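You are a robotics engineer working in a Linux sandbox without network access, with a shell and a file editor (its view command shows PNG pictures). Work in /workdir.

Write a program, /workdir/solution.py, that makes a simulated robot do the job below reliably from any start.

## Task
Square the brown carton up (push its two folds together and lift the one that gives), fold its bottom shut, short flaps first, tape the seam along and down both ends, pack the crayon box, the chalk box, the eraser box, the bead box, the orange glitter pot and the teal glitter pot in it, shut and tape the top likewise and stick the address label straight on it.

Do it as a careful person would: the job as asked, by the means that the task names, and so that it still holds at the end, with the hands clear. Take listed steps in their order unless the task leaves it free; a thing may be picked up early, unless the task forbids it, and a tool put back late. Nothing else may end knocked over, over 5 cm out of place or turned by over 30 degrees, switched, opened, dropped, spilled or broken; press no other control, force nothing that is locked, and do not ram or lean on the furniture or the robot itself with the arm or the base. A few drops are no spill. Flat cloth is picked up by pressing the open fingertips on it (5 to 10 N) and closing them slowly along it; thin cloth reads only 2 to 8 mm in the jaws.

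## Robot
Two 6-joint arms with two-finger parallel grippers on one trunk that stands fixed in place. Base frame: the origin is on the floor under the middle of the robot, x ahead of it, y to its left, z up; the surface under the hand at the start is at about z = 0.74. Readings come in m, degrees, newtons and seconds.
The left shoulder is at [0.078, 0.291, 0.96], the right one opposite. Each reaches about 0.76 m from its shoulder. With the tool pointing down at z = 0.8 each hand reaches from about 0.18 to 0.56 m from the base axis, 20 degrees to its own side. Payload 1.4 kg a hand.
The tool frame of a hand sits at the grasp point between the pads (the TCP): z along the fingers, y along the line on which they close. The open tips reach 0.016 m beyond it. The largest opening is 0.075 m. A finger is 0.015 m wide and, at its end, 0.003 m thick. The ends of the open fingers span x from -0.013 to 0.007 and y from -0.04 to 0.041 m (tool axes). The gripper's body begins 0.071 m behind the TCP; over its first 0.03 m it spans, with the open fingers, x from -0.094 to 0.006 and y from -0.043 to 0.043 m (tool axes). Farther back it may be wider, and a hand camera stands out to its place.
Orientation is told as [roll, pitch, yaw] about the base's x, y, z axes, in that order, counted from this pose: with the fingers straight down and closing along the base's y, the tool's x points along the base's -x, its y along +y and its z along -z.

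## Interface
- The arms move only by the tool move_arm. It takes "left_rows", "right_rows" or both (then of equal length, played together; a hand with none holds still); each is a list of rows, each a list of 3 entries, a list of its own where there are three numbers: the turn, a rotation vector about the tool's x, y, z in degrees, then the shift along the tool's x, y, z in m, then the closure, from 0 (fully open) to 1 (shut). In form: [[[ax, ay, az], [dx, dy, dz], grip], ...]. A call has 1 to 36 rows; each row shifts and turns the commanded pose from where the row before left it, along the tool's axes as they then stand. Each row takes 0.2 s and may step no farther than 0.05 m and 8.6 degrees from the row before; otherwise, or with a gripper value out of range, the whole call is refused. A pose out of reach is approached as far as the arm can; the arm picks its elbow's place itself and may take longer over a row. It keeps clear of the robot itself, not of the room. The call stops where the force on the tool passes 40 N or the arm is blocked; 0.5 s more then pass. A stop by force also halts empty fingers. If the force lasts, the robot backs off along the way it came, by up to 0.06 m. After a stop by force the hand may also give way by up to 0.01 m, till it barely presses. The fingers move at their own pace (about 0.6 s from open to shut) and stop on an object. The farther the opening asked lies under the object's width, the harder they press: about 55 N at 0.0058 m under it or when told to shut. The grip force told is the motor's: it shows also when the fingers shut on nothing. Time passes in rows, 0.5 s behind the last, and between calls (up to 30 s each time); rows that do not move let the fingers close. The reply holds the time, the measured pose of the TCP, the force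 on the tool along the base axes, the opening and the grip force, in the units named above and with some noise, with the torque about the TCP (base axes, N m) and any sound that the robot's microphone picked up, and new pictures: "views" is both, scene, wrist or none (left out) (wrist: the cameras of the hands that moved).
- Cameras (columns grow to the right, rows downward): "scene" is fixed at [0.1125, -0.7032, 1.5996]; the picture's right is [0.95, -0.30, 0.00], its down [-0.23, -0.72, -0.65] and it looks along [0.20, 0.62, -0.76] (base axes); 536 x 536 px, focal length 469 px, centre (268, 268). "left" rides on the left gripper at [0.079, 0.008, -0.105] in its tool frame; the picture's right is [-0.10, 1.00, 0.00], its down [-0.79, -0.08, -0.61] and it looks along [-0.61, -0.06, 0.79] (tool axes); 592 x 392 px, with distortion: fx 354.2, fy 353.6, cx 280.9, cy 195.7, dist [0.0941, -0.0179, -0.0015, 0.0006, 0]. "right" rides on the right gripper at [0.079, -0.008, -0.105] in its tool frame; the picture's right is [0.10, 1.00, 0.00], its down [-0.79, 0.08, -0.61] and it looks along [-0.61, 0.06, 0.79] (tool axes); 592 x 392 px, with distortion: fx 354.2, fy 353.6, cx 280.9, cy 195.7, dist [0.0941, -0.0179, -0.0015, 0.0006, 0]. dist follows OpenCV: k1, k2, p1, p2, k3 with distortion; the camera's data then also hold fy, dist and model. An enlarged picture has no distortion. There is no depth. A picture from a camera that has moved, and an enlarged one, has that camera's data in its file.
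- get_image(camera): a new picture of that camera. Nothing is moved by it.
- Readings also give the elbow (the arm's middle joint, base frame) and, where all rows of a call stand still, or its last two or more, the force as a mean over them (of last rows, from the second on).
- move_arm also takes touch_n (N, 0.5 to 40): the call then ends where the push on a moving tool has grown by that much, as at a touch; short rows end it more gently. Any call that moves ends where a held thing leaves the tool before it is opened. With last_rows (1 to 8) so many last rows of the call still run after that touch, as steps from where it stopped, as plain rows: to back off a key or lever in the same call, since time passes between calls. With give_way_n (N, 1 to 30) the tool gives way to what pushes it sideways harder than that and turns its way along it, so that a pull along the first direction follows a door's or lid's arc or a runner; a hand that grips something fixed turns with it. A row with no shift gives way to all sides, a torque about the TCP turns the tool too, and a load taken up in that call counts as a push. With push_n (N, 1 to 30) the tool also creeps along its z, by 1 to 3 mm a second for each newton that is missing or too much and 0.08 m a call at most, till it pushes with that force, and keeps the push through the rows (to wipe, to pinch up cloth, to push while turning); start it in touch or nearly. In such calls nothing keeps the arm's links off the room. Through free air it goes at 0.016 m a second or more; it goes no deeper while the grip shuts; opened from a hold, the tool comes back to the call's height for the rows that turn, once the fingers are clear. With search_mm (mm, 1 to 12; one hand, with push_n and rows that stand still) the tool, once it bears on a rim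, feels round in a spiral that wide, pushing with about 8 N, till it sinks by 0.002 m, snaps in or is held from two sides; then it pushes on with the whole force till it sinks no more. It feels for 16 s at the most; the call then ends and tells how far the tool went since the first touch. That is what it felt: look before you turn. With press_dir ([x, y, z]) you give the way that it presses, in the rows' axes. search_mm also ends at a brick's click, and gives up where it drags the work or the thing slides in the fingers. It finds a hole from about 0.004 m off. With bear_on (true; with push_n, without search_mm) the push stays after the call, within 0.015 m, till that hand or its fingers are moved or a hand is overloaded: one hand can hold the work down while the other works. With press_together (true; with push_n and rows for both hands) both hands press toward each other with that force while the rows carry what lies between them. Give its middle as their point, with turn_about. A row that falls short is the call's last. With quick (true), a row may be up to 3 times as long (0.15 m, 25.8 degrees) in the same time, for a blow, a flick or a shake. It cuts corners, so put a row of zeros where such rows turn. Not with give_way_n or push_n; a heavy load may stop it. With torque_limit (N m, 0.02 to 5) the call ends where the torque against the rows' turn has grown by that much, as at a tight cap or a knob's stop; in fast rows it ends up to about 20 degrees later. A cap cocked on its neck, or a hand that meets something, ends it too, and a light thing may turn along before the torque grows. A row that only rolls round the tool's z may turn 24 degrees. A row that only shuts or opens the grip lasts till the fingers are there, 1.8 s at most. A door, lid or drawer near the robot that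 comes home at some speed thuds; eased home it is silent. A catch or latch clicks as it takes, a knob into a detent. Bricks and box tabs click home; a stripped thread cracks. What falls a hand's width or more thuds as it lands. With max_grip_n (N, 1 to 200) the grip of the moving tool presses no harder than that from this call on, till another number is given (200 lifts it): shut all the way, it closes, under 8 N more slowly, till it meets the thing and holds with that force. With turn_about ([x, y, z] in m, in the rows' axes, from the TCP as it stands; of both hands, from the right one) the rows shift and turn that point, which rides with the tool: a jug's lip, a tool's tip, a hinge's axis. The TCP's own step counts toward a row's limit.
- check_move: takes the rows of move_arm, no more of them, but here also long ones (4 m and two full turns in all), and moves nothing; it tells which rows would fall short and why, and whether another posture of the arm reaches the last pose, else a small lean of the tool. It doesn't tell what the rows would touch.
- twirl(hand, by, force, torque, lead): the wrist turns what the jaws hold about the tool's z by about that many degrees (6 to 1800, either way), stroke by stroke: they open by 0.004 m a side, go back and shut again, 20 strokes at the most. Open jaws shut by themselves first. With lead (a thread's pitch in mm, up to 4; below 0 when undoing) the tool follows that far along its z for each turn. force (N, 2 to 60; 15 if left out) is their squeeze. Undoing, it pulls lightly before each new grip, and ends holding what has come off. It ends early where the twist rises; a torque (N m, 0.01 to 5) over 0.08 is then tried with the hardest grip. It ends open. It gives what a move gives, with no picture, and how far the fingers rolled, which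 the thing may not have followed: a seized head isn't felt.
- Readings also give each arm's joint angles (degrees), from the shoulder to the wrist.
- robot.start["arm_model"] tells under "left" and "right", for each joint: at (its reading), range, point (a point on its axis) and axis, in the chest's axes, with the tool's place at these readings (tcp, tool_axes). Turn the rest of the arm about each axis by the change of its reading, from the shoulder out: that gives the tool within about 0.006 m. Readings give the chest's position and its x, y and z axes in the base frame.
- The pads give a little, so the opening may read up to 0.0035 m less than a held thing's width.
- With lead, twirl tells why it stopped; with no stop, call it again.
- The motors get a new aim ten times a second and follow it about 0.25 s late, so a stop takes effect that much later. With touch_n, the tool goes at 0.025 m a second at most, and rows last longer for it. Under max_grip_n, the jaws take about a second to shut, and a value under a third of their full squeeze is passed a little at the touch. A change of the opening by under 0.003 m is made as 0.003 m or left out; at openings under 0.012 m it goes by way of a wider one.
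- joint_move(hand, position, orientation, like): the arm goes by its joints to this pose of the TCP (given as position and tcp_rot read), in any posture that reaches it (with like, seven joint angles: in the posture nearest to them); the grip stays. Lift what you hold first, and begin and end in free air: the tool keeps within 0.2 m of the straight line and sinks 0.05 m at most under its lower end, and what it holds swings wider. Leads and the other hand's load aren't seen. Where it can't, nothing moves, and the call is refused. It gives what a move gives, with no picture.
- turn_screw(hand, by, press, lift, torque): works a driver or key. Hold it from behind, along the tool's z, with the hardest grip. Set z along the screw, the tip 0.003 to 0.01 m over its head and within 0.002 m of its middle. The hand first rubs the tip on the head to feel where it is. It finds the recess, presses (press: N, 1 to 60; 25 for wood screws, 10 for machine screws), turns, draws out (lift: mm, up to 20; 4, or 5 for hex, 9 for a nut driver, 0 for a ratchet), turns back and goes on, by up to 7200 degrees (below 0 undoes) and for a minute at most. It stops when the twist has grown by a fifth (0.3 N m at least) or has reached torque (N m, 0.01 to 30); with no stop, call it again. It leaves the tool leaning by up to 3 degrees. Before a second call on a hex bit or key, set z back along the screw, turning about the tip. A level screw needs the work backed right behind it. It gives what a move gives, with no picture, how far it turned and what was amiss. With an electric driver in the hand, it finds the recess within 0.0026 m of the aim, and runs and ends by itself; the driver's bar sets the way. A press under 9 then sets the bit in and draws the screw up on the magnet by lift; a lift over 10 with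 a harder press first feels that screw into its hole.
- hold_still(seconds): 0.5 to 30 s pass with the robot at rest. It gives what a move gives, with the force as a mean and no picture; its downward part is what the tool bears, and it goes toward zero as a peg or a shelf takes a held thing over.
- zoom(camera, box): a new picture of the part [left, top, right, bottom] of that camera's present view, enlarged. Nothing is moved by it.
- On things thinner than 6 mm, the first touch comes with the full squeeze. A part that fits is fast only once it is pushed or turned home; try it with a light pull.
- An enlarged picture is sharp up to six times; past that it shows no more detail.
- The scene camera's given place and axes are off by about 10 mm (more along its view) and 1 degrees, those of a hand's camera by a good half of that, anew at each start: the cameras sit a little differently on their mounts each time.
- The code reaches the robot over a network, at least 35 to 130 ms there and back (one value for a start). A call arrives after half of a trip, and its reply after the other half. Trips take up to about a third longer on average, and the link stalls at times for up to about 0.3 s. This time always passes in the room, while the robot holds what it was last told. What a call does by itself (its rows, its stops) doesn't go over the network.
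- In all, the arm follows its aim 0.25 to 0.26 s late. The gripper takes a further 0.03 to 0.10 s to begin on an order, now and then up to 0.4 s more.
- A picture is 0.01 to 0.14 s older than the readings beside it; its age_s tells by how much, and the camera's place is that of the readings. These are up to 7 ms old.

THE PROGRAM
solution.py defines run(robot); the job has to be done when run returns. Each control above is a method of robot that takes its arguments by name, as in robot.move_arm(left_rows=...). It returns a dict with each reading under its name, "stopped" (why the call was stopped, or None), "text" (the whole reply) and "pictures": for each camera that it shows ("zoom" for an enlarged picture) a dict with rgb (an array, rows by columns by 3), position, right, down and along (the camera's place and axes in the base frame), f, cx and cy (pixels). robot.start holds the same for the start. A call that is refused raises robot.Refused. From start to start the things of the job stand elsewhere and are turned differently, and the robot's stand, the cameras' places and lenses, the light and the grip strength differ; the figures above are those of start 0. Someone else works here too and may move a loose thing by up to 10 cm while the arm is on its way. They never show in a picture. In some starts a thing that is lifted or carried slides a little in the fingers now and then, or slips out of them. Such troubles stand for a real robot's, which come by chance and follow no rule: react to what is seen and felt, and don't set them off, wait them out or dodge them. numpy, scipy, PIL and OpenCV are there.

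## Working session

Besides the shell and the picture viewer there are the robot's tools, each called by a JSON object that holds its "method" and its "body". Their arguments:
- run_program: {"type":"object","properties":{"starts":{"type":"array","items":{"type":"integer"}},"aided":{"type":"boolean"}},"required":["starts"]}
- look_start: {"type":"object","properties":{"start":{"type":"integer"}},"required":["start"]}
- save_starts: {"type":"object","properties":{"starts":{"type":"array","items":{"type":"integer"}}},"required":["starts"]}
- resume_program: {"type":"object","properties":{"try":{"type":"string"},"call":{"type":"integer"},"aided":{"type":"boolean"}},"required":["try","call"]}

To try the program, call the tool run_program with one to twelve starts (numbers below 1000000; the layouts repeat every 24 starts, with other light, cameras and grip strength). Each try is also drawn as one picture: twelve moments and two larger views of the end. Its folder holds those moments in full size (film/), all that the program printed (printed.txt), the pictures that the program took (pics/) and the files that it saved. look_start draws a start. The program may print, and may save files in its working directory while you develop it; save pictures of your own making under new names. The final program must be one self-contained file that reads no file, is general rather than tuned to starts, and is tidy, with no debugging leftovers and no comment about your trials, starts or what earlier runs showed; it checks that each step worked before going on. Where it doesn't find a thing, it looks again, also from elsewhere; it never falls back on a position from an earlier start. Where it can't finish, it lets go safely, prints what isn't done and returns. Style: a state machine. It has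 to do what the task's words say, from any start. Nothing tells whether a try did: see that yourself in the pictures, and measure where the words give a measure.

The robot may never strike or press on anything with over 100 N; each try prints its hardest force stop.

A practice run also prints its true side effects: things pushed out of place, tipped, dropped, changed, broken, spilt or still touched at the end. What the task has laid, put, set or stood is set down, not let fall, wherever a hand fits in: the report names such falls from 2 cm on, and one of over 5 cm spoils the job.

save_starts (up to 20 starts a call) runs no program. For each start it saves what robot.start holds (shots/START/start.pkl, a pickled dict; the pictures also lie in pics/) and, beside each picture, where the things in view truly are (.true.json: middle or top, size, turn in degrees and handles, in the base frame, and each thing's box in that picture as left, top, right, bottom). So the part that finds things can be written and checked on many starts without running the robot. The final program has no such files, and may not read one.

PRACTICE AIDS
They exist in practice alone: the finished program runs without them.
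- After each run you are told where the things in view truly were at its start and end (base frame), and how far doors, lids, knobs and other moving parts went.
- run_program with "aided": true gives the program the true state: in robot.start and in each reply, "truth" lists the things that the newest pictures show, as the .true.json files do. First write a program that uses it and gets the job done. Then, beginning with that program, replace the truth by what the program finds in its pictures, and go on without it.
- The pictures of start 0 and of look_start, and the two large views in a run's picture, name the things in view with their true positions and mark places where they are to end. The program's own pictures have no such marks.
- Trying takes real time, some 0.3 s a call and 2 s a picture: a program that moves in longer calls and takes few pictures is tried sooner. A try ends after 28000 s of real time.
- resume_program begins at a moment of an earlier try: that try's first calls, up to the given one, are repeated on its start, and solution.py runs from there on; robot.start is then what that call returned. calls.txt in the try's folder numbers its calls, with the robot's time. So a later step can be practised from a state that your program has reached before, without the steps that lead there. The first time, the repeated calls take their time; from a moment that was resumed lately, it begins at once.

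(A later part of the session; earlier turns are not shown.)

{"method": "resume_program", "body": {"try": "025_start12", "call": 102, "aided": true}}

```text
start 12: the program ran to its end; ended at 190 s after 11 calls; force stops 0; side effects: mailing right is still touched; mailing back is still touched; picture: runs/026_start12/film.png
truly, at the start (base frame, m): brown carton middle [0.397, 0.204, 0.742], turned -90.0 degrees; crayon box middle [0.587, 0.189, 0.75], turned 38.0 degrees; brown carton inside top [0.357, 0.204, 0.818], turned -90.0 degrees; chalk box middle [0.353, 0.5, 0.752], turned 122.0 degrees; eraser box middle [0.683, 0.383, 0.754], turned 34.0 degrees; bead box middle [0.46, 0.548, 0.755], turned -141.0 degrees; orange glitter pot middle [0.454, 0.361, 0.761], turned 73.0 degrees; teal glitter pot middle [0.462, 0.461, 0.761], turned 142.0 degrees; address label middle [0.425, -0.325, 0.815], turned -90.0 degrees; brown carton back bottom flap middle [0.314, 0.054, 0.751], turned to 0.0 degrees (shut 90.0, open 0.0); brown carton back wall middle [0.398, 0.054, 0.751], turned to 178.0 degrees (shut 90.0, open 0.0); brown carton front bottom flap middle [0.313, 0.204, 0.742], turned to 0.0 degrees (shut 90.0, open 0.0); brown carton back top flap middle [0.482, 0.055, 0.751], turned to 0.0 degrees (shut 90.0, open 0.0); brown carton left bottom flap middle [0.317, 0.234, 0.748], turned to 0.0 degrees (shut 90.0, open 0.0); brown carton left wall middle [0.397, 0.234, 0.748], turned to 2.0 degrees (shut 90.0, open 0.0); red tape gun middle [0.464, -0.186, 0.769], turned 2.0 degrees
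truly, at the end (base frame, m): brown carton middle [0.386, 0.061, 0.742], turned -88.0 degrees; crayon box middle [0.587, 0.189, 0.75], turned 38.0 degrees; chalk box middle [0.353, 0.5, 0.752], turned 122.0 degrees; eraser box middle [0.683, 0.383, 0.754], turned 34.0 degrees; bead box middle [0.46, 0.548, 0.755], turned -141.0 degrees; orange glitter pot middle [0.454, 0.361, 0.761], turned 73.0 degrees; teal glitter pot middle [0.462, 0.461, 0.761], turned 142.0 degrees; address label middle [0.425, -0.325, 0.815], turned -90.0 degrees; brown carton right wall middle [0.388, -0.014, 0.812], turned to 115.1 degrees (shut 90.0, open 0.0); brown carton right top flap middle [0.468, -0.011, 0.812], turned to 0.0 degrees (shut 90.0, open 0.0); brown carton back wall middle [0.384, 0.125, 0.881], turned to 64.9 degrees (shut 90.0, open 0.0); brown carton right bottom flap middle [0.308, -0.016, 0.812], turned to 0.0 degrees (shut 90.0, open 0.0); brown carton back top flap middle [0.468, 0.127, 0.881], turned to 0.0 degrees (shut 90.0, open 0.0); brown carton back bottom flap middle [0.3, 0.123, 0.881], turned to 0.0 degrees (shut 90.0, open 0.0); brown carton front top flap middle [0.469, 0.064, 0.742], turned to 0.0 degrees (shut 90.0, open 0.0); brown carton front bottom flap middle [0.302, 0.059, 0.742], turned to 0.2 degrees (shut 90.0, open 0.0)
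truly, parts that move: brown carton back bottom flap turns from 90 (shut) to 0 (open) degrees: 0 at the start, 0 to 0 on the way, 0 at the end; brown carton back wall turns from 90 (shut) to 0 (open) degrees: 178 at the start, 45 to 178 on the way, 64.9 at the end; brown carton front bottom flap turns from 90 (shut) to 0 (open) degrees: 0 at the start, 0 to 0.2 on the way, 0.2 at the end; brown carton back top flap turns from 90 (shut) to 0 (open) degrees: 0 at the start, 0 to 0 on the way, 0 at the end; brown carton left bottom flap turns from 90 (shut) to 0 (open) degrees: 0 at the start, 0 to 0 on the way, 0 at the end; brown carton left wall turns from 90 (shut) to 0 (open) degrees: 2 at the start, 2 to 135 on the way, 129.9 at the end; brown carton right wall turns from 90 (shut) to 0 (open) degrees: 110.5 at the start, 110.5 to 135 on the way, 115.1 at the end; brown carton left top flap turns from 90 (shut) to 0 (open) degrees: 0.8 at the start, 0.8 to 1.3 on the way, 1.3 at the end
```

```bash
cd /workdir && dev/l.sh 6 0.36
```

```text
/workdir/runs/026_start12
   #104 back100  Kb:0 Rb:-0 Kt:0 Ft:0 Rt:-0 Kw:66 Rw:114 in (350,89,818) -88.0 F (390,90,742) tilt 0
   #106 wait  Kb:0 Rb:0 Kt:0 Ft:0 Rt:0 Kw:66 Rw:114 in (350,89,818) -88.0 F (390,90,742) tilt 0
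== free #106 t158 wall 9
   #109 held  Kb:0 Rb:0 Kt:0 Ft:0 Rt:0 Kw:45 Rw:135 in (351,92,818) -88.0 F (391,94,742) tilt 0
   #111 back100  Kb:0 Rb:0 Kt:0 Ft:0 Rt:0 Kw:65 Rw:115 in (346,60,818) -88.0 F (386,61,742) tilt 0
   #113 wait  Kb:0 Rb:0 Kt:0 Ft:0 Rt:0 Kw:65 Rw:115 in (346,60,818) -88.0 F (386,61,742) tilt 0
== free #113 t190 wall 40
end #113 t190 wall 40
```

```bash
cd /workdir && cat > dev/e21.py <<'EOF'
def experiment(job, body, state):
    F=job.flat; U=F.R[:,0]
    def Rr(u,z,lean=30): return tip_at(F@vec(u,0,z),F.R@rot(Z,90)@rot(X,lean)@DOWN)
    a=F.local(vec(.386,.061,.74))[0]-.105
    def C(th,off=.003,r=.135): return Rr(a+.21+r*cos(th)+off*sin(th),r*sin(th)-off*cos(th),35)
    for back,r in ((110,.157),(100,.157),(90,.152),(80,.145),(70,.14),(60,.14),(50,.14),(40,.14)):
        body.move(right=C(back,.003,r),speed=.05); arms(back,['right']); snap('back%d'%back,F.p+.05*Z,.3)
    body.wait(5); snap('wait',F.p+.05*Z,.3); checkpoint('free')
EOF
dev/b.sh dev/e21.py runs/026_start12/ck_0113_free.pkl
```

```text
resume: runs/026_start12/ck_0113_free.pkl
```

{"method": "resume_program", "body": {"try": "026_start12", "call": 113, "aided": true}}

```text
start 12: the program ran to its end; ended at 207 s after 18 calls; force stops 0; side effects: mailing right is still touched; picture: runs/027_start12/film.png
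truly, at the start (base frame, m): brown carton middle [0.397, 0.204, 0.742], turned -90.0 degrees; crayon box middle [0.587, 0.189, 0.75], turned 38.0 degrees; brown carton inside top [0.357, 0.204, 0.818], turned -90.0 degrees; chalk box middle [0.353, 0.5, 0.752], turned 122.0 degrees; eraser box middle [0.683, 0.383, 0.754], turned 34.0 degrees; bead box middle [0.46, 0.548, 0.755], turned -141.0 degrees; orange glitter pot middle [0.454, 0.361, 0.761], turned 73.0 degrees; teal glitter pot middle [0.462, 0.461, 0.761], turned 142.0 degrees; address label middle [0.425, -0.325, 0.815], turned -90.0 degrees; brown carton back bottom flap middle [0.314, 0.054, 0.751], turned to 0.0 degrees (shut 90.0, open 0.0); brown carton back wall middle [0.398, 0.054, 0.751], turned to 178.0 degrees (shut 90.0, open 0.0); brown carton front bottom flap middle [0.313, 0.204, 0.742], turned to 0.0 degrees (shut 90.0, open 0.0); brown carton back top flap middle [0.482, 0.055, 0.751], turned to 0.0 degrees (shut 90.0, open 0.0); brown carton left bottom flap middle [0.317, 0.234, 0.748], turned to 0.0 degrees (shut 90.0, open 0.0); brown carton left wall middle [0.397, 0.234, 0.748], turned to 2.0 degrees (shut 90.0, open 0.0); red tape gun middle [0.464, -0.186, 0.769], turned 2.0 degrees
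truly, at the end (base frame, m): brown carton middle [0.387, 0.078, 0.768], turned -90.0 degrees; crayon box middle [0.587, 0.189, 0.75], turned 38.0 degrees; brown carton inside top [0.348, 0.059, 0.843], turned -90.0 degrees; chalk box middle [0.353, 0.5, 0.752], turned 122.0 degrees; eraser box middle [0.683, 0.383, 0.754], turned 34.0 degrees; bead box middle [0.46, 0.548, 0.755], turned -141.0 degrees; orange glitter pot middle [0.454, 0.361, 0.761], turned 73.0 degrees; teal glitter pot middle [0.462, 0.461, 0.761], turned 142.0 degrees; address label middle [0.425, -0.325, 0.815], turned -90.0 degrees; brown carton right wall middle [0.388, -0.085, 0.787], turned to 51.6 degrees (shut 90.0, open 0.0); brown carton back wall middle [0.388, -0.043, 0.862], turned to 128.4 degrees (shut 90.0, open 0.0); brown carton right bottom flap middle [0.308, -0.085, 0.787], turned to 0.0 degrees (shut 90.0, open 0.0); red tape gun middle [0.464, -0.186, 0.769], turned 2.0 degrees; brown carton back top flap middle [0.471, -0.042, 0.862], turned to 0.0 degrees (shut 90.0, open 0.0); brown carton back bottom flap middle [0.304, -0.043, 0.862], turned to 0.0 degrees (shut 90.0, open 0.0); label feeder middle [0.451, -0.325, 0.777], turned -90.0 degrees
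truly, parts that move: brown carton back bottom flap turns from 90 (shut) to 0 (open) degrees: 0 at the start, 0 to 0 on the way, 0 at the end; brown carton back wall turns from 90 (shut) to 0 (open) degrees: 178 at the start, 45 to 178 on the way, 128.4 at the end; brown carton front bottom flap turns from 90 (shut) to 0 (open) degrees: 0 at the start, 0 to 0.2 on the way, 0.2 at the end; brown carton back top flap turns from 90 (shut) to 0 (open) degrees: 0 at the start, 0 to 0 on the way, 0 at the end; brown carton left bottom flap turns from 90 (shut) to 0 (open) degrees: 0 at the start, 0 to 0 on the way, 0 at the end; brown carton left wall turns from 90 (shut) to 0 (open) degrees: 2 at the start, 2 to 2 on the way, 2 at the end; brown carton right wall turns from 90 (shut) to 0 (open) degrees: 129.9 at the start, 51.6 to 135 on the way, 51.6 at the end; brown carton right top flap turns from 90 (shut) to 0 (open) degrees: -0 at the start, -0 to -0 on the way, 0 at the end
```

```bash
cd /workdir && dev/l.sh 5 0.42
```

```text
/workdir/runs/027_start12
#114 t191 110 r (388,12,886) e(-6,6,-3) r(1,2,1) f(0,-1,0) w0
   #115 back110  Kb:0 Rb:0 Kt:0 Ft:0 Rt:0 Kw:67 Rw:113 in (346,60,818) -88.0 F (386,61,742) tilt 0
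#116 t192 100 r (393,-16,893) e(-1,4,-2) r(1,0,0) f(-1,-2,2) w0
   #117 back100  Kb:0 Rb:0 Kt:0 Ft:0 Rt:0 Kw:78 Rw:102 in (346,60,818) -88.0 F (386,61,742) tilt 0
#118 t194 90 r (394,-41,896) e(0,6,4) r(2,0,0) f(-1,-2,1) w0
   #119 back90  Kb:0 Rb:0 Kt:0 Rt:0 Kw:88 Rw:92 in (346,60,819) -88.0 F (386,61,742) tilt 0
#120 t195 80 r (395,-63,894) e(1,9,12) r(3,0,0) f(0,-1,-2) w0
   #121 back80  Kb:0 Rb:0 Kt:0 Rt:0 Kw:97 Rw:83 in (346,60,818) -88.0 F (386,61,742) tilt 0
#122 t197 70 r (395,-83,890) e(1,11,19) r(5,0,0) f(1,0,-5) w0
   #123 back70  Kb:0 Rb:0 Kt:0 Rt:0 Kw:104 Rw:76 in (346,60,818) -88.0 F (386,61,742) tilt 0
#124 t198 60 r (396,-108,880) e(1,9,20) r(5,0,0) f(1,2,-7) w0
   #125 back60  Kb:0 Rb:0 Kt:0 Rt:0 Kw:115 Rw:65 in (346,60,818) -88.0 F (386,61,742) tilt 0
#126 t200 50 r (393,-129,853) e(-1,7,7) r(3,0,1) f(1,0,-2) w0
   #127 back50  Kb:0 Rb:0 Kt:0 Rt:0 Kw:128 Rw:52 in (348,74,828) -90.0 F (388,81,752) tilt 5
#128 t201 40 r (394,-146,834) e(-1,7,6) r(2,0,0) f(1,-1,-1) w0
   #129 back40  Kb:0 Rb:0 Kt:0 Rt:0 Kw:128 Rw:52 in (348,59,842) -90.0 F (387,78,768) tilt 14
   #131 wait  Kb:0 Rb:0 Kt:0 Rt:0 Kw:128 Rw:52 in (348,59,843) -90.0 F (387,78,768) tilt 15
== free #131 t207 wall 21
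end #131 t207 wall 21
```

View /workdir/tmp/m.png

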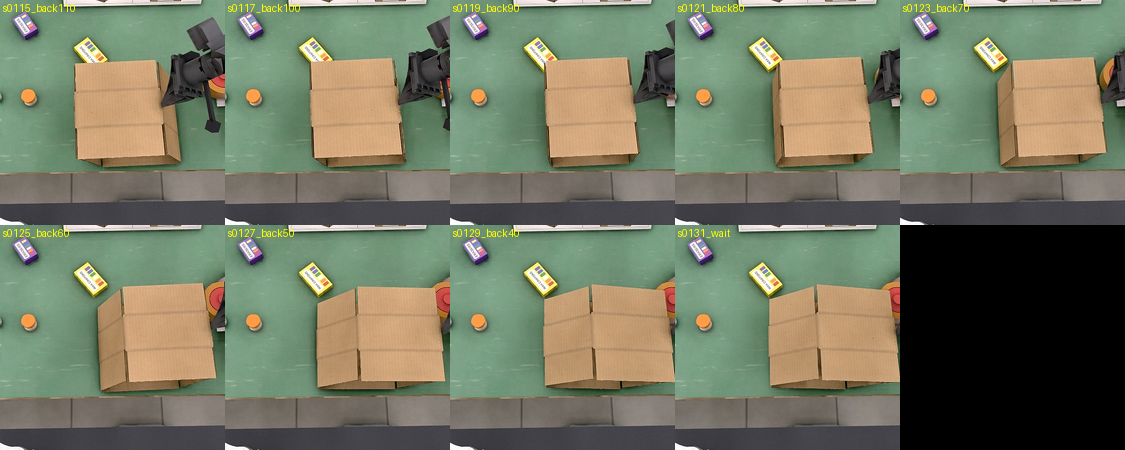

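```bash
cd /workdir
cat >> dev/devlib.py <<'EOF'
def now(part):
    return SPY.truth['brown carton ' + part]['now']
def fresh(name):
    t = SPY.truth.get(name); return t is not None and t['call'] == SPY.calls
EOF
cat > dev/e22.py <<'EOF'
def experiment(job, body, state):
    F=job.flat; U=F.R[:,0]; V=F.R[:,1]
    def L(u,z,lean=8): return tip_at(F@vec(u,0,z),F.R@rot(Z,90)@rot(X,-lean)@DOWN)
    def Rr(u,z,lean=30): return tip_at(F@vec(u,0,z),F.R@rot(Z,90)@rot(X,lean)@DOWN)
    a=-.115
    def C(th,off=.003,r=.14): return Rr(a+.21+r*cos(th)+off*sin(th),r*sin(th)-off*cos(th),35)
    body.move(right=[(C(110,.003,.15),0*U),C(100,.003,.146),C(92)],speed=.05); snap('90',F.p+.05*Z,.3)
    body.move(left=[(L(a-.03,.02,45),0*U),L(a-.08,.08,45)]); snap('alone',F.p+.05*Z,.3)
    a=F.local(vec(*SPY.truth['brown carton']['centre']))[0]-.105
    R=axes(cos(25)*(cos(50)*U+sin(50)*V)-sin(25)*Z,x=Z)
    def flap(ph,r=.05,off=.004): return tip_at(F@vec(a+r*sin(ph)-off*cos(ph),-.043-r*cos(ph)-off*sin(ph),.06),R)
    log([round(body.left.room(flap(p))) for p in (-30,0,45,90,135)])
    body.travel('left',flap(0,off=.04).shifted(.03*Z),1); body.move(left=flap(0,off=.02)); body.settle('left'); checkpoint('flap')
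    for a0,a1 in ((0,45),(45,90),(90,120),(120,150)):
        body.move(left=[flap(p) for p in range(a0,a1+1,15)],speed=.05); arms(a1); snap(a1,F.p+.05*Z,.3)
    checkpoint('in')
    body.move(left=[flap(p) for p in range(135,-1,-15)],speed=.05); snap('back',F.p+.05*Z,.3)
    body.move(left=[flap(p) for p in range(0,121,15)],speed=.05); snap('again',F.p+.05*Z,.3)
    body.move(right=C(92).shifted(.04*U+.02*Z),speed=.04); snap('relax',F.p+.05*Z,.3)
    body.move(left=[flap(p) for p in range(105,-1,-15)],speed=.05); snap('back',F.p+.05*Z,.3)
EOF
dev/b.sh dev/e22.py runs/024_start12/ck_0094_sq.pkl
```

```text
resume: runs/024_start12/ck_0094_sq.pkl
```

{"method": "resume_program", "body": {"try": "024_start12", "call": 94, "aided": true}}

```text
start 12: the program ran to its end; ended at 146 s after 6 calls; force stops 0; side effects: mailing right is still touched; picture: runs/028_start12/film.png
truly, at the start (base frame, m): brown carton middle [0.397, 0.204, 0.742], turned -90.0 degrees; crayon box middle [0.587, 0.189, 0.75], turned 38.0 degrees; brown carton inside top [0.357, 0.204, 0.818], turned -90.0 degrees; chalk box middle [0.353, 0.5, 0.752], turned 122.0 degrees; eraser box middle [0.683, 0.383, 0.754], turned 34.0 degrees; bead box middle [0.46, 0.548, 0.755], turned -141.0 degrees; orange glitter pot middle [0.454, 0.361, 0.761], turned 73.0 degrees; teal glitter pot middle [0.462, 0.461, 0.761], turned 142.0 degrees; address label middle [0.425, -0.325, 0.815], turned -90.0 degrees; brown carton back bottom flap middle [0.314, 0.054, 0.751], turned to 0.0 degrees (shut 90.0, open 0.0); brown carton back wall middle [0.398, 0.054, 0.751], turned to 178.0 degrees (shut 90.0, open 0.0); brown carton front bottom flap middle [0.313, 0.204, 0.742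], turned to 0.0 degrees (shut 90.0, open 0.0); brown carton back top flap middle [0.482, 0.055, 0.751], turned to 0.0 degrees (shut 90.0, open 0.0); brown carton left bottom flap middle [0.317, 0.234, 0.748], turned to 0.0 degrees (shut 90.0, open 0.0); brown carton left wall middle [0.397, 0.234, 0.748], turned to 2.0 degrees (shut 90.0, open 0.0); red tape gun middle [0.464, -0.186, 0.769], turned 2.0 degrees
truly, at the end (base frame, m): brown carton middle [0.397, 0.141, 0.742], turned -91.0 degrees; crayon box middle [0.587, 0.189, 0.75], turned 38.0 degrees; chalk box middle [0.353, 0.5, 0.752], turned 122.0 degrees; eraser box middle [0.683, 0.383, 0.754], turned 34.0 degrees; bead box middle [0.46, 0.548, 0.755], turned -141.0 degrees; orange glitter pot middle [0.454, 0.361, 0.761], turned 73.0 degrees; teal glitter pot middle [0.462, 0.461, 0.761], turned 142.0 degrees; address label middle [0.425, -0.325, 0.815], turned -90.0 degrees; brown carton left bottom flap middle [0.319, 0.255, 0.818], turned to -0.0 degrees (shut 90.0, open 0.0); brown carton right wall middle [0.395, 0.04, 0.819], turned to 94.1 degrees (shut 90.0, open 0.0); brown carton left wall middle [0.399, 0.254, 0.818], turned to 94.1 degrees (shut 90.0, open 0.0); brown carton back wall middle [0.397, 0.152, 0.895], turned to 85.9 degrees (shut 90.0, open 0.0); brown carton right bottom flap middle [0.315, 0.041, 0.818], turned to -0.0 degrees (shut 90.0, open 0.0); brown carton right top flap middle [0.475, 0.038, 0.818], turned to -0.0 degrees (shut 90.0, open 0.0); brown carton back bottom flap middle [0.313, 0.154, 0.895], turned to 0.0 degrees (shut 90.0, open 0.0); brown carton back top flap middle [0.481, 0.151, 0.895], turned to 0.0 degrees (shut 90.0, open 0.0)
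truly, parts that move: brown carton back bottom flap turns from 90 (shut) to 0 (open) degrees: 0 at the start, 0 to 0 on the way, 0 at the end; brown carton back wall turns from 90 (shut) to 0 (open) degrees: 178 at the start, 69.5 to 178 on the way, 85.9 at the end; brown carton front bottom flap turns from 90 (shut) to 0 (open) degrees: 0 at the start, 0 to 0.2 on the way, 0.2 at the end; brown carton back top flap turns from 90 (shut) to 0 (open) degrees: 0 at the start, 0 to 0 on the way, 0 at the end; brown carton left bottom flap turns from 90 (shut) to 0 (open) degrees: 0 at the start, 0 to 0 on the way, -0 at the end; brown carton left wall turns from 90 (shut) to 0 (open) degrees: 2 at the start, 2 to 110.5 on the way, 94.1 at the end; brown carton right wall turns from 90 (shut) to 0 (open) degrees: 110.5 at the start, 94.1 to 110.5 on the way, 94.1 at the end; brown carton left top flap turns from 90 (shut) to 0 (open) degrees: 0.8 at the start, 0.8 to 1.4 on the way, 1.4 at the end
failed: .py", line 551, in move
    raise Trouble(f"the {hand} arm cannot reach")
<run_path>.Trouble: the left arm cannot reach
```

```bash
cd /workdir && dev/l.sh 5 0.5
```

```text
/workdir/runs/028_start12
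   #96 90  Fb:0 Lb:0 Rb:-0 Lt:1 Rt:-0 Kw:84 Lw:96 Rw:96 in (357,139,822) -91.0 F (397,141,746) tilt 2
   #98 alone  Kb:0 Lb:-0 Rb:-0 Lt:1 Rt:-0 Kw:86 Lw:94 Rw:94 in (357,142,818) -91.0 F (397,141,742) tilt 0
[7, -1, -35, -38, -36]
  #99 t145 move_arm !!  left hand out of reach, approached as far as the arm can: row 21 (row 21: the arm would meet the robot's body; short by 0.017 m and 5.0 degrees)
  #100 t145 move_arm !!  left hand out of reach, approached as far as the arm can: row 1 (row 1: the arm would meet the robot's body; short by 0.026 m and 6.0 degrees)
== flap #100 t145 wall 12
Traceback (most recent call last):
  File "solution.py", line 973, in run
    experiment(job, job.body, state)
    ~~~~~~~~~~^^^^^^^^^^^^^^^^^^^^^^
  File "solution.py", line 995, in experiment
    body.move(left=[flap(p) for p in range(a0,a1+1,15)],speed=.05); arms(a1); snap(a1,F.p+.05*Z,.3)
    ~~~~~~~~~^^^^^^^^^^^^^^^^^^^^^^^^^^^^^^^^^^^^^^^^^^^^^^^^^^^^^
  File "solution.py", line 551, in move
    raise Trouble(f"the {hand} arm cannot reach")
<run_path>.Trouble: the left arm cannot reach

end #100 t145 wall 12
```

View /workdir/tmp/m.png

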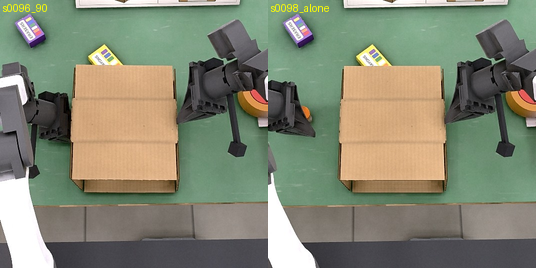

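```bash
cd /workdir
python3 dev/layouts.py | cut -c1-190; cat dev/reach1.py
```

```text
 0 flat(40,-2)  14 grip(25,-30)9 lab(40,-48)-103 cr(27,19) ch(27,43) er(38,41) be(55,39) or(44,27) te(44,18)
 1 flat(50,-2) -26 grip(38,-26)-2 lab(48,-48)-86 cr(40,36) ch(74,25) er(51,34) be(46,20) or(36,23) te(30,35)
 2 flat(37,14) -61 - lab(28,-34)-81 cr(29,41) ch(50,41) er(54,53) be(39,40) or(45,52) te(52,22)
 3 flat(44,11) -70 - lab(54,-38)-65 cr(68,9) ch(49,37) er(60,26) be(57,48) or(69,29) te(64,37)
 4 flat(43,-4)-108 - lab(37,-46)-71 cr(52,48) ch(66,34) er(50,23) be(60,20) or(40,22) te(52,33)
 5 flat(43,7)-110 - lab(46,-35)-74 cr(48,37) ch(50,57) er(63,46) be(38,49) or(61,33) te(72,27)
 6 flat(40,4) -90 - lab(37,-37)-90 cr(31,31) ch(52,44) er(61,30) be(43,46) or(57,1) te(52,31)
 7 flat(51,3) -87 - lab(45,-41)-70 cr(57,31) ch(53,46) er(65,21) be(45,30) or(36,37) te(73,39)
 8 flat(49,5)-102 - lab(51,-41)-100 cr(40,32) ch(35,45) er(52,33) be(61,45) or(72,28) te(44,42)
 9 flat(44,9)-114 - lab(34,-39)-108 cr(31,28) ch(35,39) er(47,35) be(45,45) or(65,13) te(65,31)
10 flat(43,-9)-124 - lab(41,-50)-78 cr(58,32) ch(42,41) er(30,5) be(37,15) or(58,17) te(34,31)
11 flat(50,-4) -91 - lab(60,-51)-61 cr(52,21) ch(57,34) er(74,29) be(73,13) or(40,39) te(65,18)
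12 flat(39,12) -90 grip(37,-20)2 lab(42,-32)-90 cr(58,18) ch(35,50) er(68,38) be(46,54) or(45,36) te(46,46)
13 flat(32,0) -94 - lab(40,-45)-65 cr(34,30) ch(31,41) er(56,1) be(54,36) or(50,13) te(56,27)
14 flat(44,3) -97 - lab(57,-40)-89 cr(39,35) ch(51,39) er(65,28) be(66,48) or(61,37) te(45,50)
15 flat(51,2) -68 grip(43,-26)1 lab(46,-44)-110 cr(43,29) ch(42,40) er(69,6) be(67,42) or(71,18) te(61,33)
16 flat(33,-5) -96 - lab(31,-51)-82 cr(50,32) ch(35,24) er(56,16) or(46,17) te(28,18)
17 flat(49,7) -80 - lab(51,-37)-65 cr(63,48) ch(47,43) er(73,28) be(49,55) or(75,50) te(57,36)
18 flat(53,14)  -8 - lab(44,-36)-122 cr(46,33) ch(46,45) er(60,40) be(55,53) or(69,48) te(34,49)
19 flat(28,-1)-102 - lab(43,-43)-104 cr(57,18) ch(30,45) er(23,35) be(55,29) or(32,21) te(42,18)
20 flat(44,10) -94 grip(38,-18)2 lab(55,-35)-74 cr(65,12) ch(44,49) er(71,47) be(71,33) or(59,42) te(42,37)
21 flat(49,0) -69 - lab(44,-42)-94 cr(48,32) ch(35,29) er(38,42) be(48,42) or(63,34) te(66,43)
22 flat(38,-4)-109 grip(35,-36)15 lab(48,-50)-113 cr(45,21) ch(28,25) er(62,-1) be(42,42) or(58,15) te(46,33)
23 flat(36,5)-117 - lab(43,-36)-81 cr(34,30) ch(30,45) er(47,30) be(54,51) or(48,40) te(68,42)
import sys; sys.path.insert(0,'/workdir/tmp')
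from lib import *
def tool(B,x,z,lam,al,rev):
    G=B@Pose(vec(x,0,z),np.column_stack([-(sin(lam)*X+cos(lam)*Z),-(cos(lam)*X-sin(lam)*Z),Y]))
    return G@Pose(vec(-.192,.034,-.005),rot(Y,-al)@rot(Z,180*rev)@DOWN)
def room(hand,B,H,al,rev):
    keys=[(-.117,H-.045,range(-40,11,10)),(-.115,H+.01,range(-30,31,10)),(0,H+.012,range(-10,71,10)),(.115,H+.01,range(30,81,10)),(.117,H-.045,range(55,81,10)),(.117,H-.05,[35])]
    return min(max(room_in_joints(joint_angles(hand,tool(B,x,z,l,al,rev))) for l in ls) for x,z,ls in keys)
for H in (.09,.165):
 for hand in ('right','left'):
  for rev in (0,1):
    s='%.3f %5s rev%d '%(H,hand,rev)
    for bx,by in [(.32,0),(.40,0),(.47,0),(.52,0),(.52,-.08),(.47,.08)]:
        best=max((room(hand,level(bx,by,TABLE,psi),H,al,rev),psi,al) for psi in range(0,360,15) for al in ((0,15,30,45,55) if not rev else (-15,0,15,30)))
        s+=' | (%.2f,%.2f) %3.0f psi%3d a%2d'%((bx,by)+best)
    print(s)
```

```bash
cd /workdir && cat > dev/e23.py <<'EOF'
def experiment(job, body, state):
    rng=np.random.default_rng(0); out=[]; r=body.robot._r
    for hand in ('left',):
        arm=body.arms[hand]
        while len(out)<260:
            q=rng.uniform(LIMITS[:,0]+4,LIMITS[:,1]-4); q[0]=rng.uniform(-20,100)
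            if room_in_joints(q)<4: continue
            p,R,_,_=chain(hand,q)
            if p[0][2]<.74 or p[0][2]>1.1 or p[0][0]<.15: continue
            c=body.clearance(hand,q,[],others=False)[0]
            if not -.03<c<.06: continue
            st=arm.sent.inverse()@Pose(p[0],R[0])
            t=r.check_move(left_rows=[[rotvec(st.R).tolist(),st.p.tolist(),0]])['text']
            out.append((q,c,t))
    pickle.dump(out,open('chk.pkl','wb'))
EOF
dev/b.sh dev/e23.py runs/008_start12/ck_0074_square.pkl
```

```text
resume: runs/008_start12/ck_0074_square.pkl
```

{"method": "resume_program", "body": {"try": "008_start12", "call": 74}}

```text
start 12: the program ran to its end; ended at 142 s after 260 calls; force stops 0; side effects: none; picture: runs/029_start12/film.png
truly, at the start (base frame, m): brown carton middle [0.397, 0.204, 0.742], turned -90.0 degrees; crayon box middle [0.587, 0.189, 0.75], turned 38.0 degrees; brown carton inside top [0.357, 0.204, 0.818], turned -90.0 degrees; chalk box middle [0.353, 0.5, 0.752], turned 122.0 degrees; eraser box middle [0.683, 0.383, 0.754], turned 34.0 degrees; bead box middle [0.46, 0.548, 0.755], turned -141.0 degrees; orange glitter pot middle [0.454, 0.361, 0.761], turned 73.0 degrees; teal glitter pot middle [0.462, 0.461, 0.761], turned 142.0 degrees; address label middle [0.425, -0.325, 0.815], turned -90.0 degrees; brown carton back bottom flap middle [0.314, 0.054, 0.751], turned to 0.0 degrees (shut 90.0, open 0.0); brown carton back wall middle [0.398, 0.054, 0.751], turned to 178.0 degrees (shut 90.0, open 0.0); brown carton front bottom flap middle [0.313, 0.204, 0.742], turned to 0.0 degrees (shut 90.0, open 0.0); brown carton back top flap middle [0.482, 0.055, 0.751], turned to 0.0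 degrees (shut 90.0, open 0.0); brown carton left bottom flap middle [0.317, 0.234, 0.748], turned to 0.0 degrees (shut 90.0, open 0.0); brown carton left wall middle [0.397, 0.234, 0.748], turned to 2.0 degrees (shut 90.0, open 0.0); red tape gun middle [0.464, -0.186, 0.769], turned 2.0 degrees
truly, at the end (base frame, m): brown carton middle [0.397, 0.204, 0.742], turned -90.0 degrees; crayon box middle [0.587, 0.189, 0.75], turned 38.0 degrees; brown carton inside top [0.357, 0.204, 0.818], turned -90.0 degrees; chalk box middle [0.353, 0.5, 0.752], turned 122.0 degrees; eraser box middle [0.683, 0.383, 0.754], turned 34.0 degrees; bead box middle [0.46, 0.548, 0.755], turned -141.0 degrees; orange glitter pot middle [0.454, 0.361, 0.761], turned 73.0 degrees; teal glitter pot middle [0.462, 0.461, 0.761], turned 142.0 degrees; address label middle [0.425, -0.325, 0.815], turned -90.0 degrees; label feeder middle [0.451, -0.325, 0.777], turned -90.0 degrees; brown carton left bottom flap middle [0.317, 0.234, 0.748], turned to 0.0 degrees (shut 90.0, open 0.0); brown carton left wall middle [0.397, 0.234, 0.748], turned to 2.0 degrees (shut 90.0, open 0.0); brown carton front bottom flap middle [0.313, 0.204, 0.742], turned to 0.0 degrees (shut 90.0, open 0.0); brown carton left top flap middle [0.476, 0.235, 0.748], turned to 0.0 degrees (shut 90.0, open 0.0)
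truly, parts that move: brown carton back bottom flap turns from 90 (shut) to 0 (open) degrees: 0 at the start, 0 to 0 on the way, 0 at the end; brown carton back wall turns from 90 (shut) to 0 (open) degrees: 178 at the start, 178 to 178 on the way, 178 at the end; brown carton front bottom flap turns from 90 (shut) to 0 (open) degrees: 0 at the start, 0 to 0 on the way, 0 at the end; brown carton back top flap turns from 90 (shut) to 0 (open) degrees: 0 at the start, 0 to 0 on the way, 0 at the end; brown carton left bottom flap turns from 90 (shut) to 0 (open) degrees: 0 at the start, 0 to 0 on the way, 0 at the end; brown carton left wall turns from 90 (shut) to 0 (open) degrees: 2 at the start, 2 to 2 on the way, 2 at the end; brown carton left top flap turns from 90 (shut) to 0 (open) degrees: 0 at the start, 0 to 0 on the way, 0 at the end
```

```bash
cd /workdir && d=$(dev/last.sh); cat $d/log.txt | tail -3; python3 - <<EOF
import pickle,re,collections
o=pickle.load(open('$d/chk.pkl','rb'))
c=collections.Counter(re.sub(r'[-0-9.]+','#',t)[:260] for q,cl,t in o)
for k,v in c.most_common(12): print(v,k)
EOF
```

```text
end #74 t108 wall 44
120 every row is in reach
46 left hand would fall short: row # (row #: the arm would meet the robot's body; short by # m and # degrees; no clear posture reaches the last pose from here; it does with the tool turned by [#, #, #] degrees about the base axes)
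33 left hand would fall short: row # (row #: the arm would meet the robot's body; short by # m and # degrees; another posture of the arm reaches the last pose)
33 left hand would fall short: row # (row #: the arm would meet the robot's body; short by # m and # degrees; no clear posture reaches the last pose from here)
16 left hand would fall short: row # (row #: joint # at its end (# is at the shoulder); short by # m and # degrees; another posture of the arm reaches the last pose)
6 left hand would fall short: row # (row #: joint # at its end (# is at the shoulder); short by # m and # degrees; no clear posture reaches the last pose from here; it does with the tool turned by [#, #, #] degrees about the base axes)
3 left hand would fall short: row # (row #: joint # at its end (# is at the shoulder); short by # m and # degrees; no clear posture reaches the last pose from here)
2 left hand would fall short: row # (row #: the arm would meet the other arm; short by # m and # degrees; no clear posture reaches the last pose from here; it does with the tool turned by [#, #, #] degrees about the base axes)
1 left hand would fall short: row # (row #: the arm would meet the other arm; short by # m and # degrees; another posture of the arm reaches the last pose)
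```

```bash
cd /workdir && python3 - <<'EOF'
import pickle,sys
sys.path.insert(0,'tmp')
from lib import *
o=pickle.load(open('runs/029_start12/chk.pkl','rb'))
lab=np.array([0 if 'every' in t else 1 if 'another' in t else 2 for q,c,t in o]); c=np.array([x[1] for x in o]); q=np.array([x[0] for x in o])
for lo in np.arange(-.03,.06,.01):
    m=(c>=lo)&(c<lo+.01); print('%.2f'%lo,[(lab[m]==k).sum() for k in range(3)])
class A(Arm):
    def __init__(s): s.hand='left'; s.errors=np.zeros(22); s.width=.075; s.load=np.zeros((0,4))
mid,rad=A().balls(q)
for k in np.argsort(-c):
    if lab[k]==2 and c[k]>.012:
        d=distance_to(STAND,mid[k,4:])-rad[4:]; j=d.argmin()+4
        own=np.linalg.norm(mid[k,9:,None]-mid[k,None,:3],axis=-1)-rad[9:,None]-rad[:3]
        print('%.3f'%c[k],np.round(q[k]),'ball',j,np.round(mid[k,j],3),'stand %.3f own %.3f'%(d.min(),own.min()),'other' if 'other arm' in o[k][2] else '')
EOF
```

```text
-0.03 [np.int64(0), np.int64(0), np.int64(11)]
-0.02 [np.int64(2), np.int64(0), np.int64(15)]
-0.01 [np.int64(5), np.int64(8), np.int64(18)]
0.00 [np.int64(9), np.int64(6), np.int64(11)]
0.01 [np.int64(11), np.int64(4), np.int64(15)]
0.02 [np.int64(22), np.int64(12), np.int64(9)]
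0.03 [np.int64(23), np.int64(0), np.int64(7)]
0.04 [np.int64(17), np.int64(10), np.int64(3)]
0.05 [np.int64(31), np.int64(10), np.int64(1)]
0.055 [ -0. -46. 147.  49.  20. -10.] ball 26 [0.093 0.256 0.998] stand 0.072 own 0.057 
0.042 [ 53.  24. 129.  54. 161.  88.] ball 26 [0.184 0.153 0.826] stand 0.038 own 0.139 
0.041 [ 28. -31. 148.  35.  51.  11.] ball 14 [0.154 0.083 0.954] stand 0.049 own 0.088 
0.041 [ 43. -58. 147.  65. 135.  42.] ball 26 [0.069 0.264 0.97 ] stand 0.044 own 0.067 
0.040 [ 69.  79.  62.  77. 153.  38.] ball 26 [0.178 0.022 0.786] stand 0.034 own 0.155 
0.038 [ 54. -13. 136.  71. 155.  35.] ball 26 [0.112 0.262 1.002] stand 0.076 own 0.043 
0.036 [ 18.  43. 142.  45. 155. -90.] ball 18 [0.178 0.346 0.852] stand 0.031 own 0.128 
0.036 [ 69. 112.  31. -74.  80.  40.] ball 4 [ 0.197 -0.06   0.798] stand 0.032 own 0.220 
0.034 [ 29.  -8. 171. -35. 101.  52.] ball 26 [0.18  0.138 0.857] stand 0.034 own 0.169 
0.033 [ 84.  49.  61.  -2. 157.  43.] ball 26 [ 0.143 -0.299  0.968] stand 0.045 own 0.244 other
0.032 [ 58.  72.  42.  71.  30. -19.] ball 14 [ 0.163 -0.173  0.864] stand 0.030 own 0.139 
0.028 [ 62.  65.  81.   6.  33. 101.] ball 10 [ 0.149 -0.187  0.781] stand 0.017 own 0.201 
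0.027 [  1.  48. 118.  74.  69.  36.] ball 9 [0.159 0.243 0.843] stand 0.026 own 0.082 
0.026 [ 80.  54.  81. -37. 113. 106.] ball 12 [ 0.177 -0.313  0.917] stand 0.028 own 0.256 other
0.026 [  7.  11. 159.   3.  32. -56.] ball 17 [0.176 0.194 0.861] stand 0.026 own 0.156 
0.025 [ 43.  47. 141.  35. 143. -20.] ball 17 [0.169 0.277 0.794] stand 0.019 own 0.081 
0.025 [  7.  55. 121.  57.  80. -27.] ball 15 [0.157 0.238 0.781] stand 0.023 own 0.093 
0.021 [ 63.  42. 132. -66. 110.  52.] ball 6 [0.189 0.048 0.919] stand 0.020 own 0.229 
0.021 [ 12.  18. 155.  -7.  21. -23.] ball 26 [0.166 0.243 0.813] stand 0.020 own 0.166 
0.021 [-15.  12. 140.  47. 113. -78.] ball 15 [0.159 0.414 0.852] stand 0.020 own 0.142 
0.019 [ 73.  45. 104.  -4. 106. -70.] ball 7 [ 0.182 -0.108  0.908] stand 0.019 own 0.266 
0.018 [ -3.  45. 137.  67. 158. -49.] ball 18 [0.16  0.379 0.86 ] stand 0.013 own 0.089 
0.017 [ 39.  42. 141. -27.  23.   0.] ball 14 [0.143 0.004 0.796] stand 0.011 own 0.206 
0.017 [  26.   55.  162.  -63.  151. -100.] ball 6 [0.184 0.24  0.879] stand 0.014 own 0.108 
0.017 [  7.  18. 169. -17. 159.  77.] ball 12 [0.167 0.378 0.831] stand 0.017 own 0.147 
0.017 [ 38.  73. 105.  77. 138.  56.] ball 26 [0.157 0.189 0.812] stand 0.011 own 0.118 
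0.015 [  65.   24.  137.    7.   99. -110.] ball 21 [0.166 0.059 0.832] stand 0.015 own 0.210 
0.014 [  66.   11.  141.   38.  125. -107.] ball 21 [0.162 0.147 0.891] stand 0.011 own 0.156 
0.014 [ 17.  45. 135.  31.  25. -45.] ball 26 [0.156 0.259 0.794] stand 0.010 own 0.165 
0.014 [ 84. -80. 167.  54. 154. -83.] ball 18 [0.144 0.252 0.934] stand 0.013 own 0.088 
0.013 [-15.   2. 158.  22. 105.  81.] ball 12 [0.165 0.34  0.841] stand 0.015 own 0.152 
0.013 [ 53. -16. 141.  47.  99.  82.] ball 11 [0.157 0.175 0.916] stand 0.011 own 0.142 
0.013 [-18.  36. 161.  -4.  30.  87.] ball 13 [0.156 0.254 0.788] stand 0.011 own 0.113 
```

```bash
cd /workdir && sed -i 's/^STAND = .*/STAND = block(BASE, (-.16, -.44, .5), (.16, .44, .935))/' src/d_body.py && sed -i 's/gaps.append((own - radii\[9:, None\] - radii\[:3\]).min((1, 2)))/gaps.append((own - radii[9:, None] - radii[:3]).min((1, 2)) - .04)/' src/d_body.py && cat src/*.py > tmp/lib.py && cat dev/layouts.py && cat > dev/off.py <<'EOF'
import sys,json,glob,pickle; sys.path.insert(0,'/workdir/tmp')
from lib import *
np.set_printoptions(precision=3, suppress=True, linewidth=200)
class FakeRobot:
    def __init__(s,n=12): s.start=pickle.load(open('/workdir/shots/%d/start.pkl'%n,'rb'))
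def fake_body():
    b=Body(FakeRobot())
    for h,a in b.arms.items(): a.q=a.aim=a.angles(PARK[h])
    return b
def truth(n):
    T={}
    for f in sorted(glob.glob('/workdir/shots/%d/pics/*.true.json'%n)):
        j=json.load(open(f))
        for t in (j['things'] if isinstance(j,dict) else j): T[t['name']]=t
    return T
EOF
```

```text
import json,glob,sys,numpy as np
def layout(n):
    T={}
    for f in sorted(glob.glob(f'/workdir/shots/{n}/pics/*.true.json')):
        for t in json.load(open(f))['things']: T.setdefault(t['name'],t)
    return T
if __name__=='__main__':
  for n in range(24):
    T=layout(n); c=T['brown carton inside']; y=np.radians(c['yaw']); m=np.array(c['top'][:2])+.075*np.array([np.cos(y),np.sin(y)])+.04*np.array([-np.sin(y),np.cos(y)])
    g=T.get('red tape gun'); l=T.get('address label')
    R=np.array([[np.cos(y),-np.sin(y)],[np.sin(y),np.cos(y)]])
    goods=' '.join('%s(%d,%d)'%((k[:2],)+tuple(100*np.array(T[k]['centre'][:2]))) for k in ['crayon box','chalk box','eraser box','bead box','orange glitter pot','teal glitter pot'] if k in T)
    print('%2d flat(%d,%d)%4d'%(n,100*m[0],100*m[1],c['yaw']),'grip(%d,%d)%d'%(100*g['handles'][0][0],100*g['handles'][0][1],g['yaw']) if g else '-','lab(%d,%d)%d'%(100*l['centre'][0],100*l['centre'][1],l['yaw']) if l else '-',goods)
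```

```bash
cd /workdir && cat > dev/reach2.py <<'EOF'
from off import *
b=fake_body()
def clamp_R(n,l,beta,s):
    return axes(cos(beta)*n+sin(beta)*l,x=s*(sin(beta)*n-cos(beta)*l))
def score(hand,P):
    q=b.arms[hand].angles(P); r=room_in_joints(q)
    return r if r<0 else min(r,1000*b.clearance(hand,q,[],others=False)[0]+5)
def rng(hand,c,yaw,beta,s,half):
    U=rot(Z,yaw)@X; V=np.cross(Z,U); n=U*SIDE[hand]
    ok=[ph for ph in range(-90,121,10) if score(hand,tip_at(c-half*n,clamp_R(n,-cos(ph)*Z+sin(ph)*V,beta,s)))>5]
    return '%4d..%3d'%(ok[0],ok[-1]) if ok else '    -    '
for z in (.82,.90):
  for beta,s in ((30,-1),(30,1),(45,1),(60,1)):
    print('z',z,'beta',beta,'cam',s)
    for yaw in (-65,-90,-115):
        print('  yaw',yaw,' | '.join('%.2f '%x+rng('left',vec(x,.03,z),yaw,beta,s,.11)+rng('right',vec(x,.03,z),yaw,beta,s,.11) for x in (.3,.37,.44,.51)))
EOF
cd dev && python3 reach2.py
```

```text
z 0.82 beta 30 cam -1
  yaw -65 0.30  -50..-20 -20.. 70 | 0.37  -50.. 10 -10.. 60 | 0.44  -50.. 30    -     | 0.51  -50.. 50    -    
  yaw -90 0.30  -50.. 30 -60.. 20 | 0.37  -40.. 50 -50.. 50 | 0.44  -30.. 60 -40.. 60 | 0.51  -20.. 70 -20.. 70
  yaw -115 0.30     -     -60..-20 | 0.37     -     -50.. 10 | 0.44     -     -50.. 40 | 0.51     -     -50.. 50
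z 0.82 beta 30 cam 1
  yaw -65 0.30     -     -30.. 50 | 0.37     -     -10.. 50 | 0.44     -      10.. 50 | 0.51     -      50.. 50
  yaw -90 0.30  -70.. 50 -70.. 40 | 0.37  -50.. 60 -60.. 50 | 0.44  -40.. 70 -50.. 60 | 0.51  -20.. 80 -30.. 80
  yaw -115 0.30  -20.. 50    -     | 0.37    0.. 50    -     | 0.44   20.. 50    -     | 0.51     -        -    
z 0.82 beta 45 cam 1
  yaw -65 0.30  -90..-70 -30.. 70 | 0.37  -80..-70 -10.. 70 | 0.44  -70..-70   0.. 80 | 0.51     -      20.. 90
  yaw -90 0.30  -60.. 30 -60.. 30 | 0.37  -40.. 50 -50.. 50 | 0.44  -30.. 60 -40.. 60 | 0.51  -20.. 70 -20.. 70
  yaw -115 0.30  -30.. 70    -     | 0.37  -10.. 80    -     | 0.44    0.. 80    -     | 0.51   30.. 90    -    
z 0.82 beta 60 cam 1
  yaw -65 0.30  -80..-60 -30.. 60 | 0.37  -70..-60 -10.. 70 | 0.44  -60..-60   0.. 80 | 0.51     -      20.. 80
  yaw -90 0.30  -50.. 30 -50..-20 | 0.37  -40.. 50 -40.. 50 | 0.44  -30.. 60 -30.. 60 | 0.51  -10.. 70 -20.. 70
  yaw -115 0.30  -30.. 60 -80..-80 | 0.37  -10.. 70    -     | 0.44    0.. 80    -     | 0.51   20.. 80    -    
z 0.9 beta 30 cam -1
  yaw -65 0.30  -50..  0 -10.. 70 | 0.37  -50.. 30   0.. 60 | 0.44  -50.. 50    -     | 0.51  -50.. 60    -    
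  yaw -90 0.30  -40.. 40 -50.. 40 | 0.37  -30.. 60 -40.. 60 | 0.44  -20.. 70 -30.. 70 | 0.51  -10.. 80 -20.. 80
  yaw -115 0.30     -     -60..  0 | 0.37     -     -50.. 50 | 0.44     -     -50.. 60 | 0.51     -     -50.. 70
z 0.9 beta 30 cam 1
  yaw -65 0.30     -     -20.. 50 | 0.37     -       0.. 50 | 0.44     -      20.. 50 | 0.51   60.. 60  50.. 50
  yaw -90 0.30  -50.. 60 -60.. 50 | 0.37  -40.. 70 -50.. 70 | 0.44  -30.. 80 -40.. 70 | 0.51  -10.. 80 -20.. 90
  yaw -115 0.30  -10.. 50    -     | 0.37   10.. 50    -     | 0.44   30.. 50    -     | 0.51     -      60.. 60
z 0.9 beta 45 cam 1
  yaw -65 0.30  -80..-70 -20.. 70 | 0.37  -70..-70   0.. 80 | 0.44   60.. 60  10.. 90 | 0.51   60.. 70  30.. 90
  yaw -90 0.30  -40.. 40 -50.. 40 | 0.37  -30.. 70 -40.. 70 | 0.44  -20.. 70 -30.. 70 | 0.51  -10.. 80 -20.. 80
  yaw -115 0.30  -10.. 70    -     | 0.37    0.. 80    -     | 0.44   10.. 90    -     | 0.51   30.. 90  70.. 70
z 0.9 beta 60 cam 1
  yaw -65 0.30  -60..-60 -20.. 70 | 0.37     -     -10.. 80 | 0.44     -      10.. 80 | 0.51   70.. 70  20.. 90
  yaw -90 0.30  -40.. 40 -40..-20 | 0.37  -30.. 60 -30.. 60 | 0.44  -20.. 70 -20.. 70 | 0.51  -10.. 80 -10.. 80
  yaw -115 0.30  -10.. 70    -     | 0.37    0.. 80    -     | 0.44   10.. 80    -     | 0.51   20.. 90  70.. 70
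```

```bash
cd /workdir/dev && python3 reach1.py; python3 - <<'EOF'
from off import *
def tool(B,x,z,lam,al,rev):
    G=B@Pose(vec(x,0,z),np.column_stack([-(sin(lam)*X+cos(lam)*Z),-(cos(lam)*X-sin(lam)*Z),Y]))
    return G@Pose(vec(-.192,.034,-.005),rot(Y,-al)@rot(Z,180*rev)@DOWN)
for psi in (90,270):
  for lam in (0,30,60):
    P=tool(level(.47,0,TABLE,psi),0,.177,lam,45,0); print(psi,lam,P.p,P.R[:,2],joint_angles('right',P).round())
EOF
```

```text
0.090 right rev0  | (0.32,0.00)   1 psi210 a30 | (0.40,0.00)  -5 psi195 a55 | (0.47,0.00)  -7 psi180 a30 | (0.52,0.00) -17 psi180 a15 | (0.52,-0.08) -12 psi165 a30 | (0.47,0.08) -14 psi180 a30
0.090 right rev1  | (0.32,0.00)  21 psi150 a15 | (0.40,0.00)  29 psi150 a15 | (0.47,0.00)  32 psi150 a30 | (0.52,0.00)  39 psi150 a30 | (0.52,-0.08)  34 psi150 a30 | (0.47,0.08)  37 psi150 a15
0.090  left rev0  | (0.32,0.00)   6 psi120 a55 | (0.40,0.00)  -7 psi105 a45 | (0.47,0.00) -10 psi105 a30 | (0.52,0.00) -13 psi105 a30 | (0.52,-0.08) -19 psi 90 a30 | (0.47,0.08)  -7 psi120 a45
0.090  left rev1  | (0.32,0.00)  24 psi 60 a15 | (0.40,0.00)  28 psi 60 a15 | (0.47,0.00)  31 psi 90 a30 | (0.52,0.00)  35 psi 75 a15 | (0.52,-0.08)  39 psi 60 a15 | (0.47,0.08)  31 psi 75 a15
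0.165 right rev0  | (0.32,0.00)   1 psi210 a30 | (0.40,0.00)   1 psi195 a15 | (0.47,0.00) -12 psi180 a15 | (0.52,0.00) -18 psi165 a30 | (0.52,-0.08) -12 psi165 a30 | (0.47,0.08) -23 psi180 a15
0.165 right rev1  | (0.32,0.00)  26 psi165 a15 | (0.40,0.00)  34 psi150 a15 | (0.47,0.00)  39 psi150 a15 | (0.52,0.00)  38 psi120 a 0 | (0.52,-0.08)  41 psi135 a15 | (0.47,0.08)  44 psi150 a15
0.165  left rev0  | (0.32,0.00)   3 psi105 a30 | (0.40,0.00)  -3 psi105 a30 | (0.47,0.00) -10 psi105 a30 | (0.52,0.00) -20 psi105 a30 | (0.52,-0.08) -25 psi 90 a30 | (0.47,0.08)  -0 psi120 a30
0.165  left rev1  | (0.32,0.00)  27 psi 45 a 0 | (0.40,0.00)  32 psi 75 a15 | (0.47,0.00)  41 psi 75 a15 | (0.52,0.00)  44 psi 75 a15 | (0.52,-0.08)  40 psi 60 a 0 | (0.47,0.08)  33 psi 60 a 0
90 0 [ 0.475 -0.034  1.109] [ 0.707 -0.    -0.707] [  45.   14.   80.   50.  120. -145.]
90 30 [0.475 0.067 1.1  ] [ 0.707 -0.354 -0.612] [  57.   58.   -6.  120.  142. -140.]
90 60 [0.475 0.149 1.042] [ 0.707 -0.612 -0.354] [  63.   73.  -90. -130.  155. -123.]
270 0 [0.465 0.034 1.109] [-0.707 -0.    -0.707] [  31.   67. -192.  -14.   69.   23.]
270 30 [ 0.465 -0.067  1.1  ] [-0.707  0.354 -0.612] [  19.   66. -125.  -79.   56.   -7.]
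270 60 [ 0.465 -0.149  1.042] [-0.707  0.612 -0.354] [   8.   75.  -79. -116.   45.  -46.]
```

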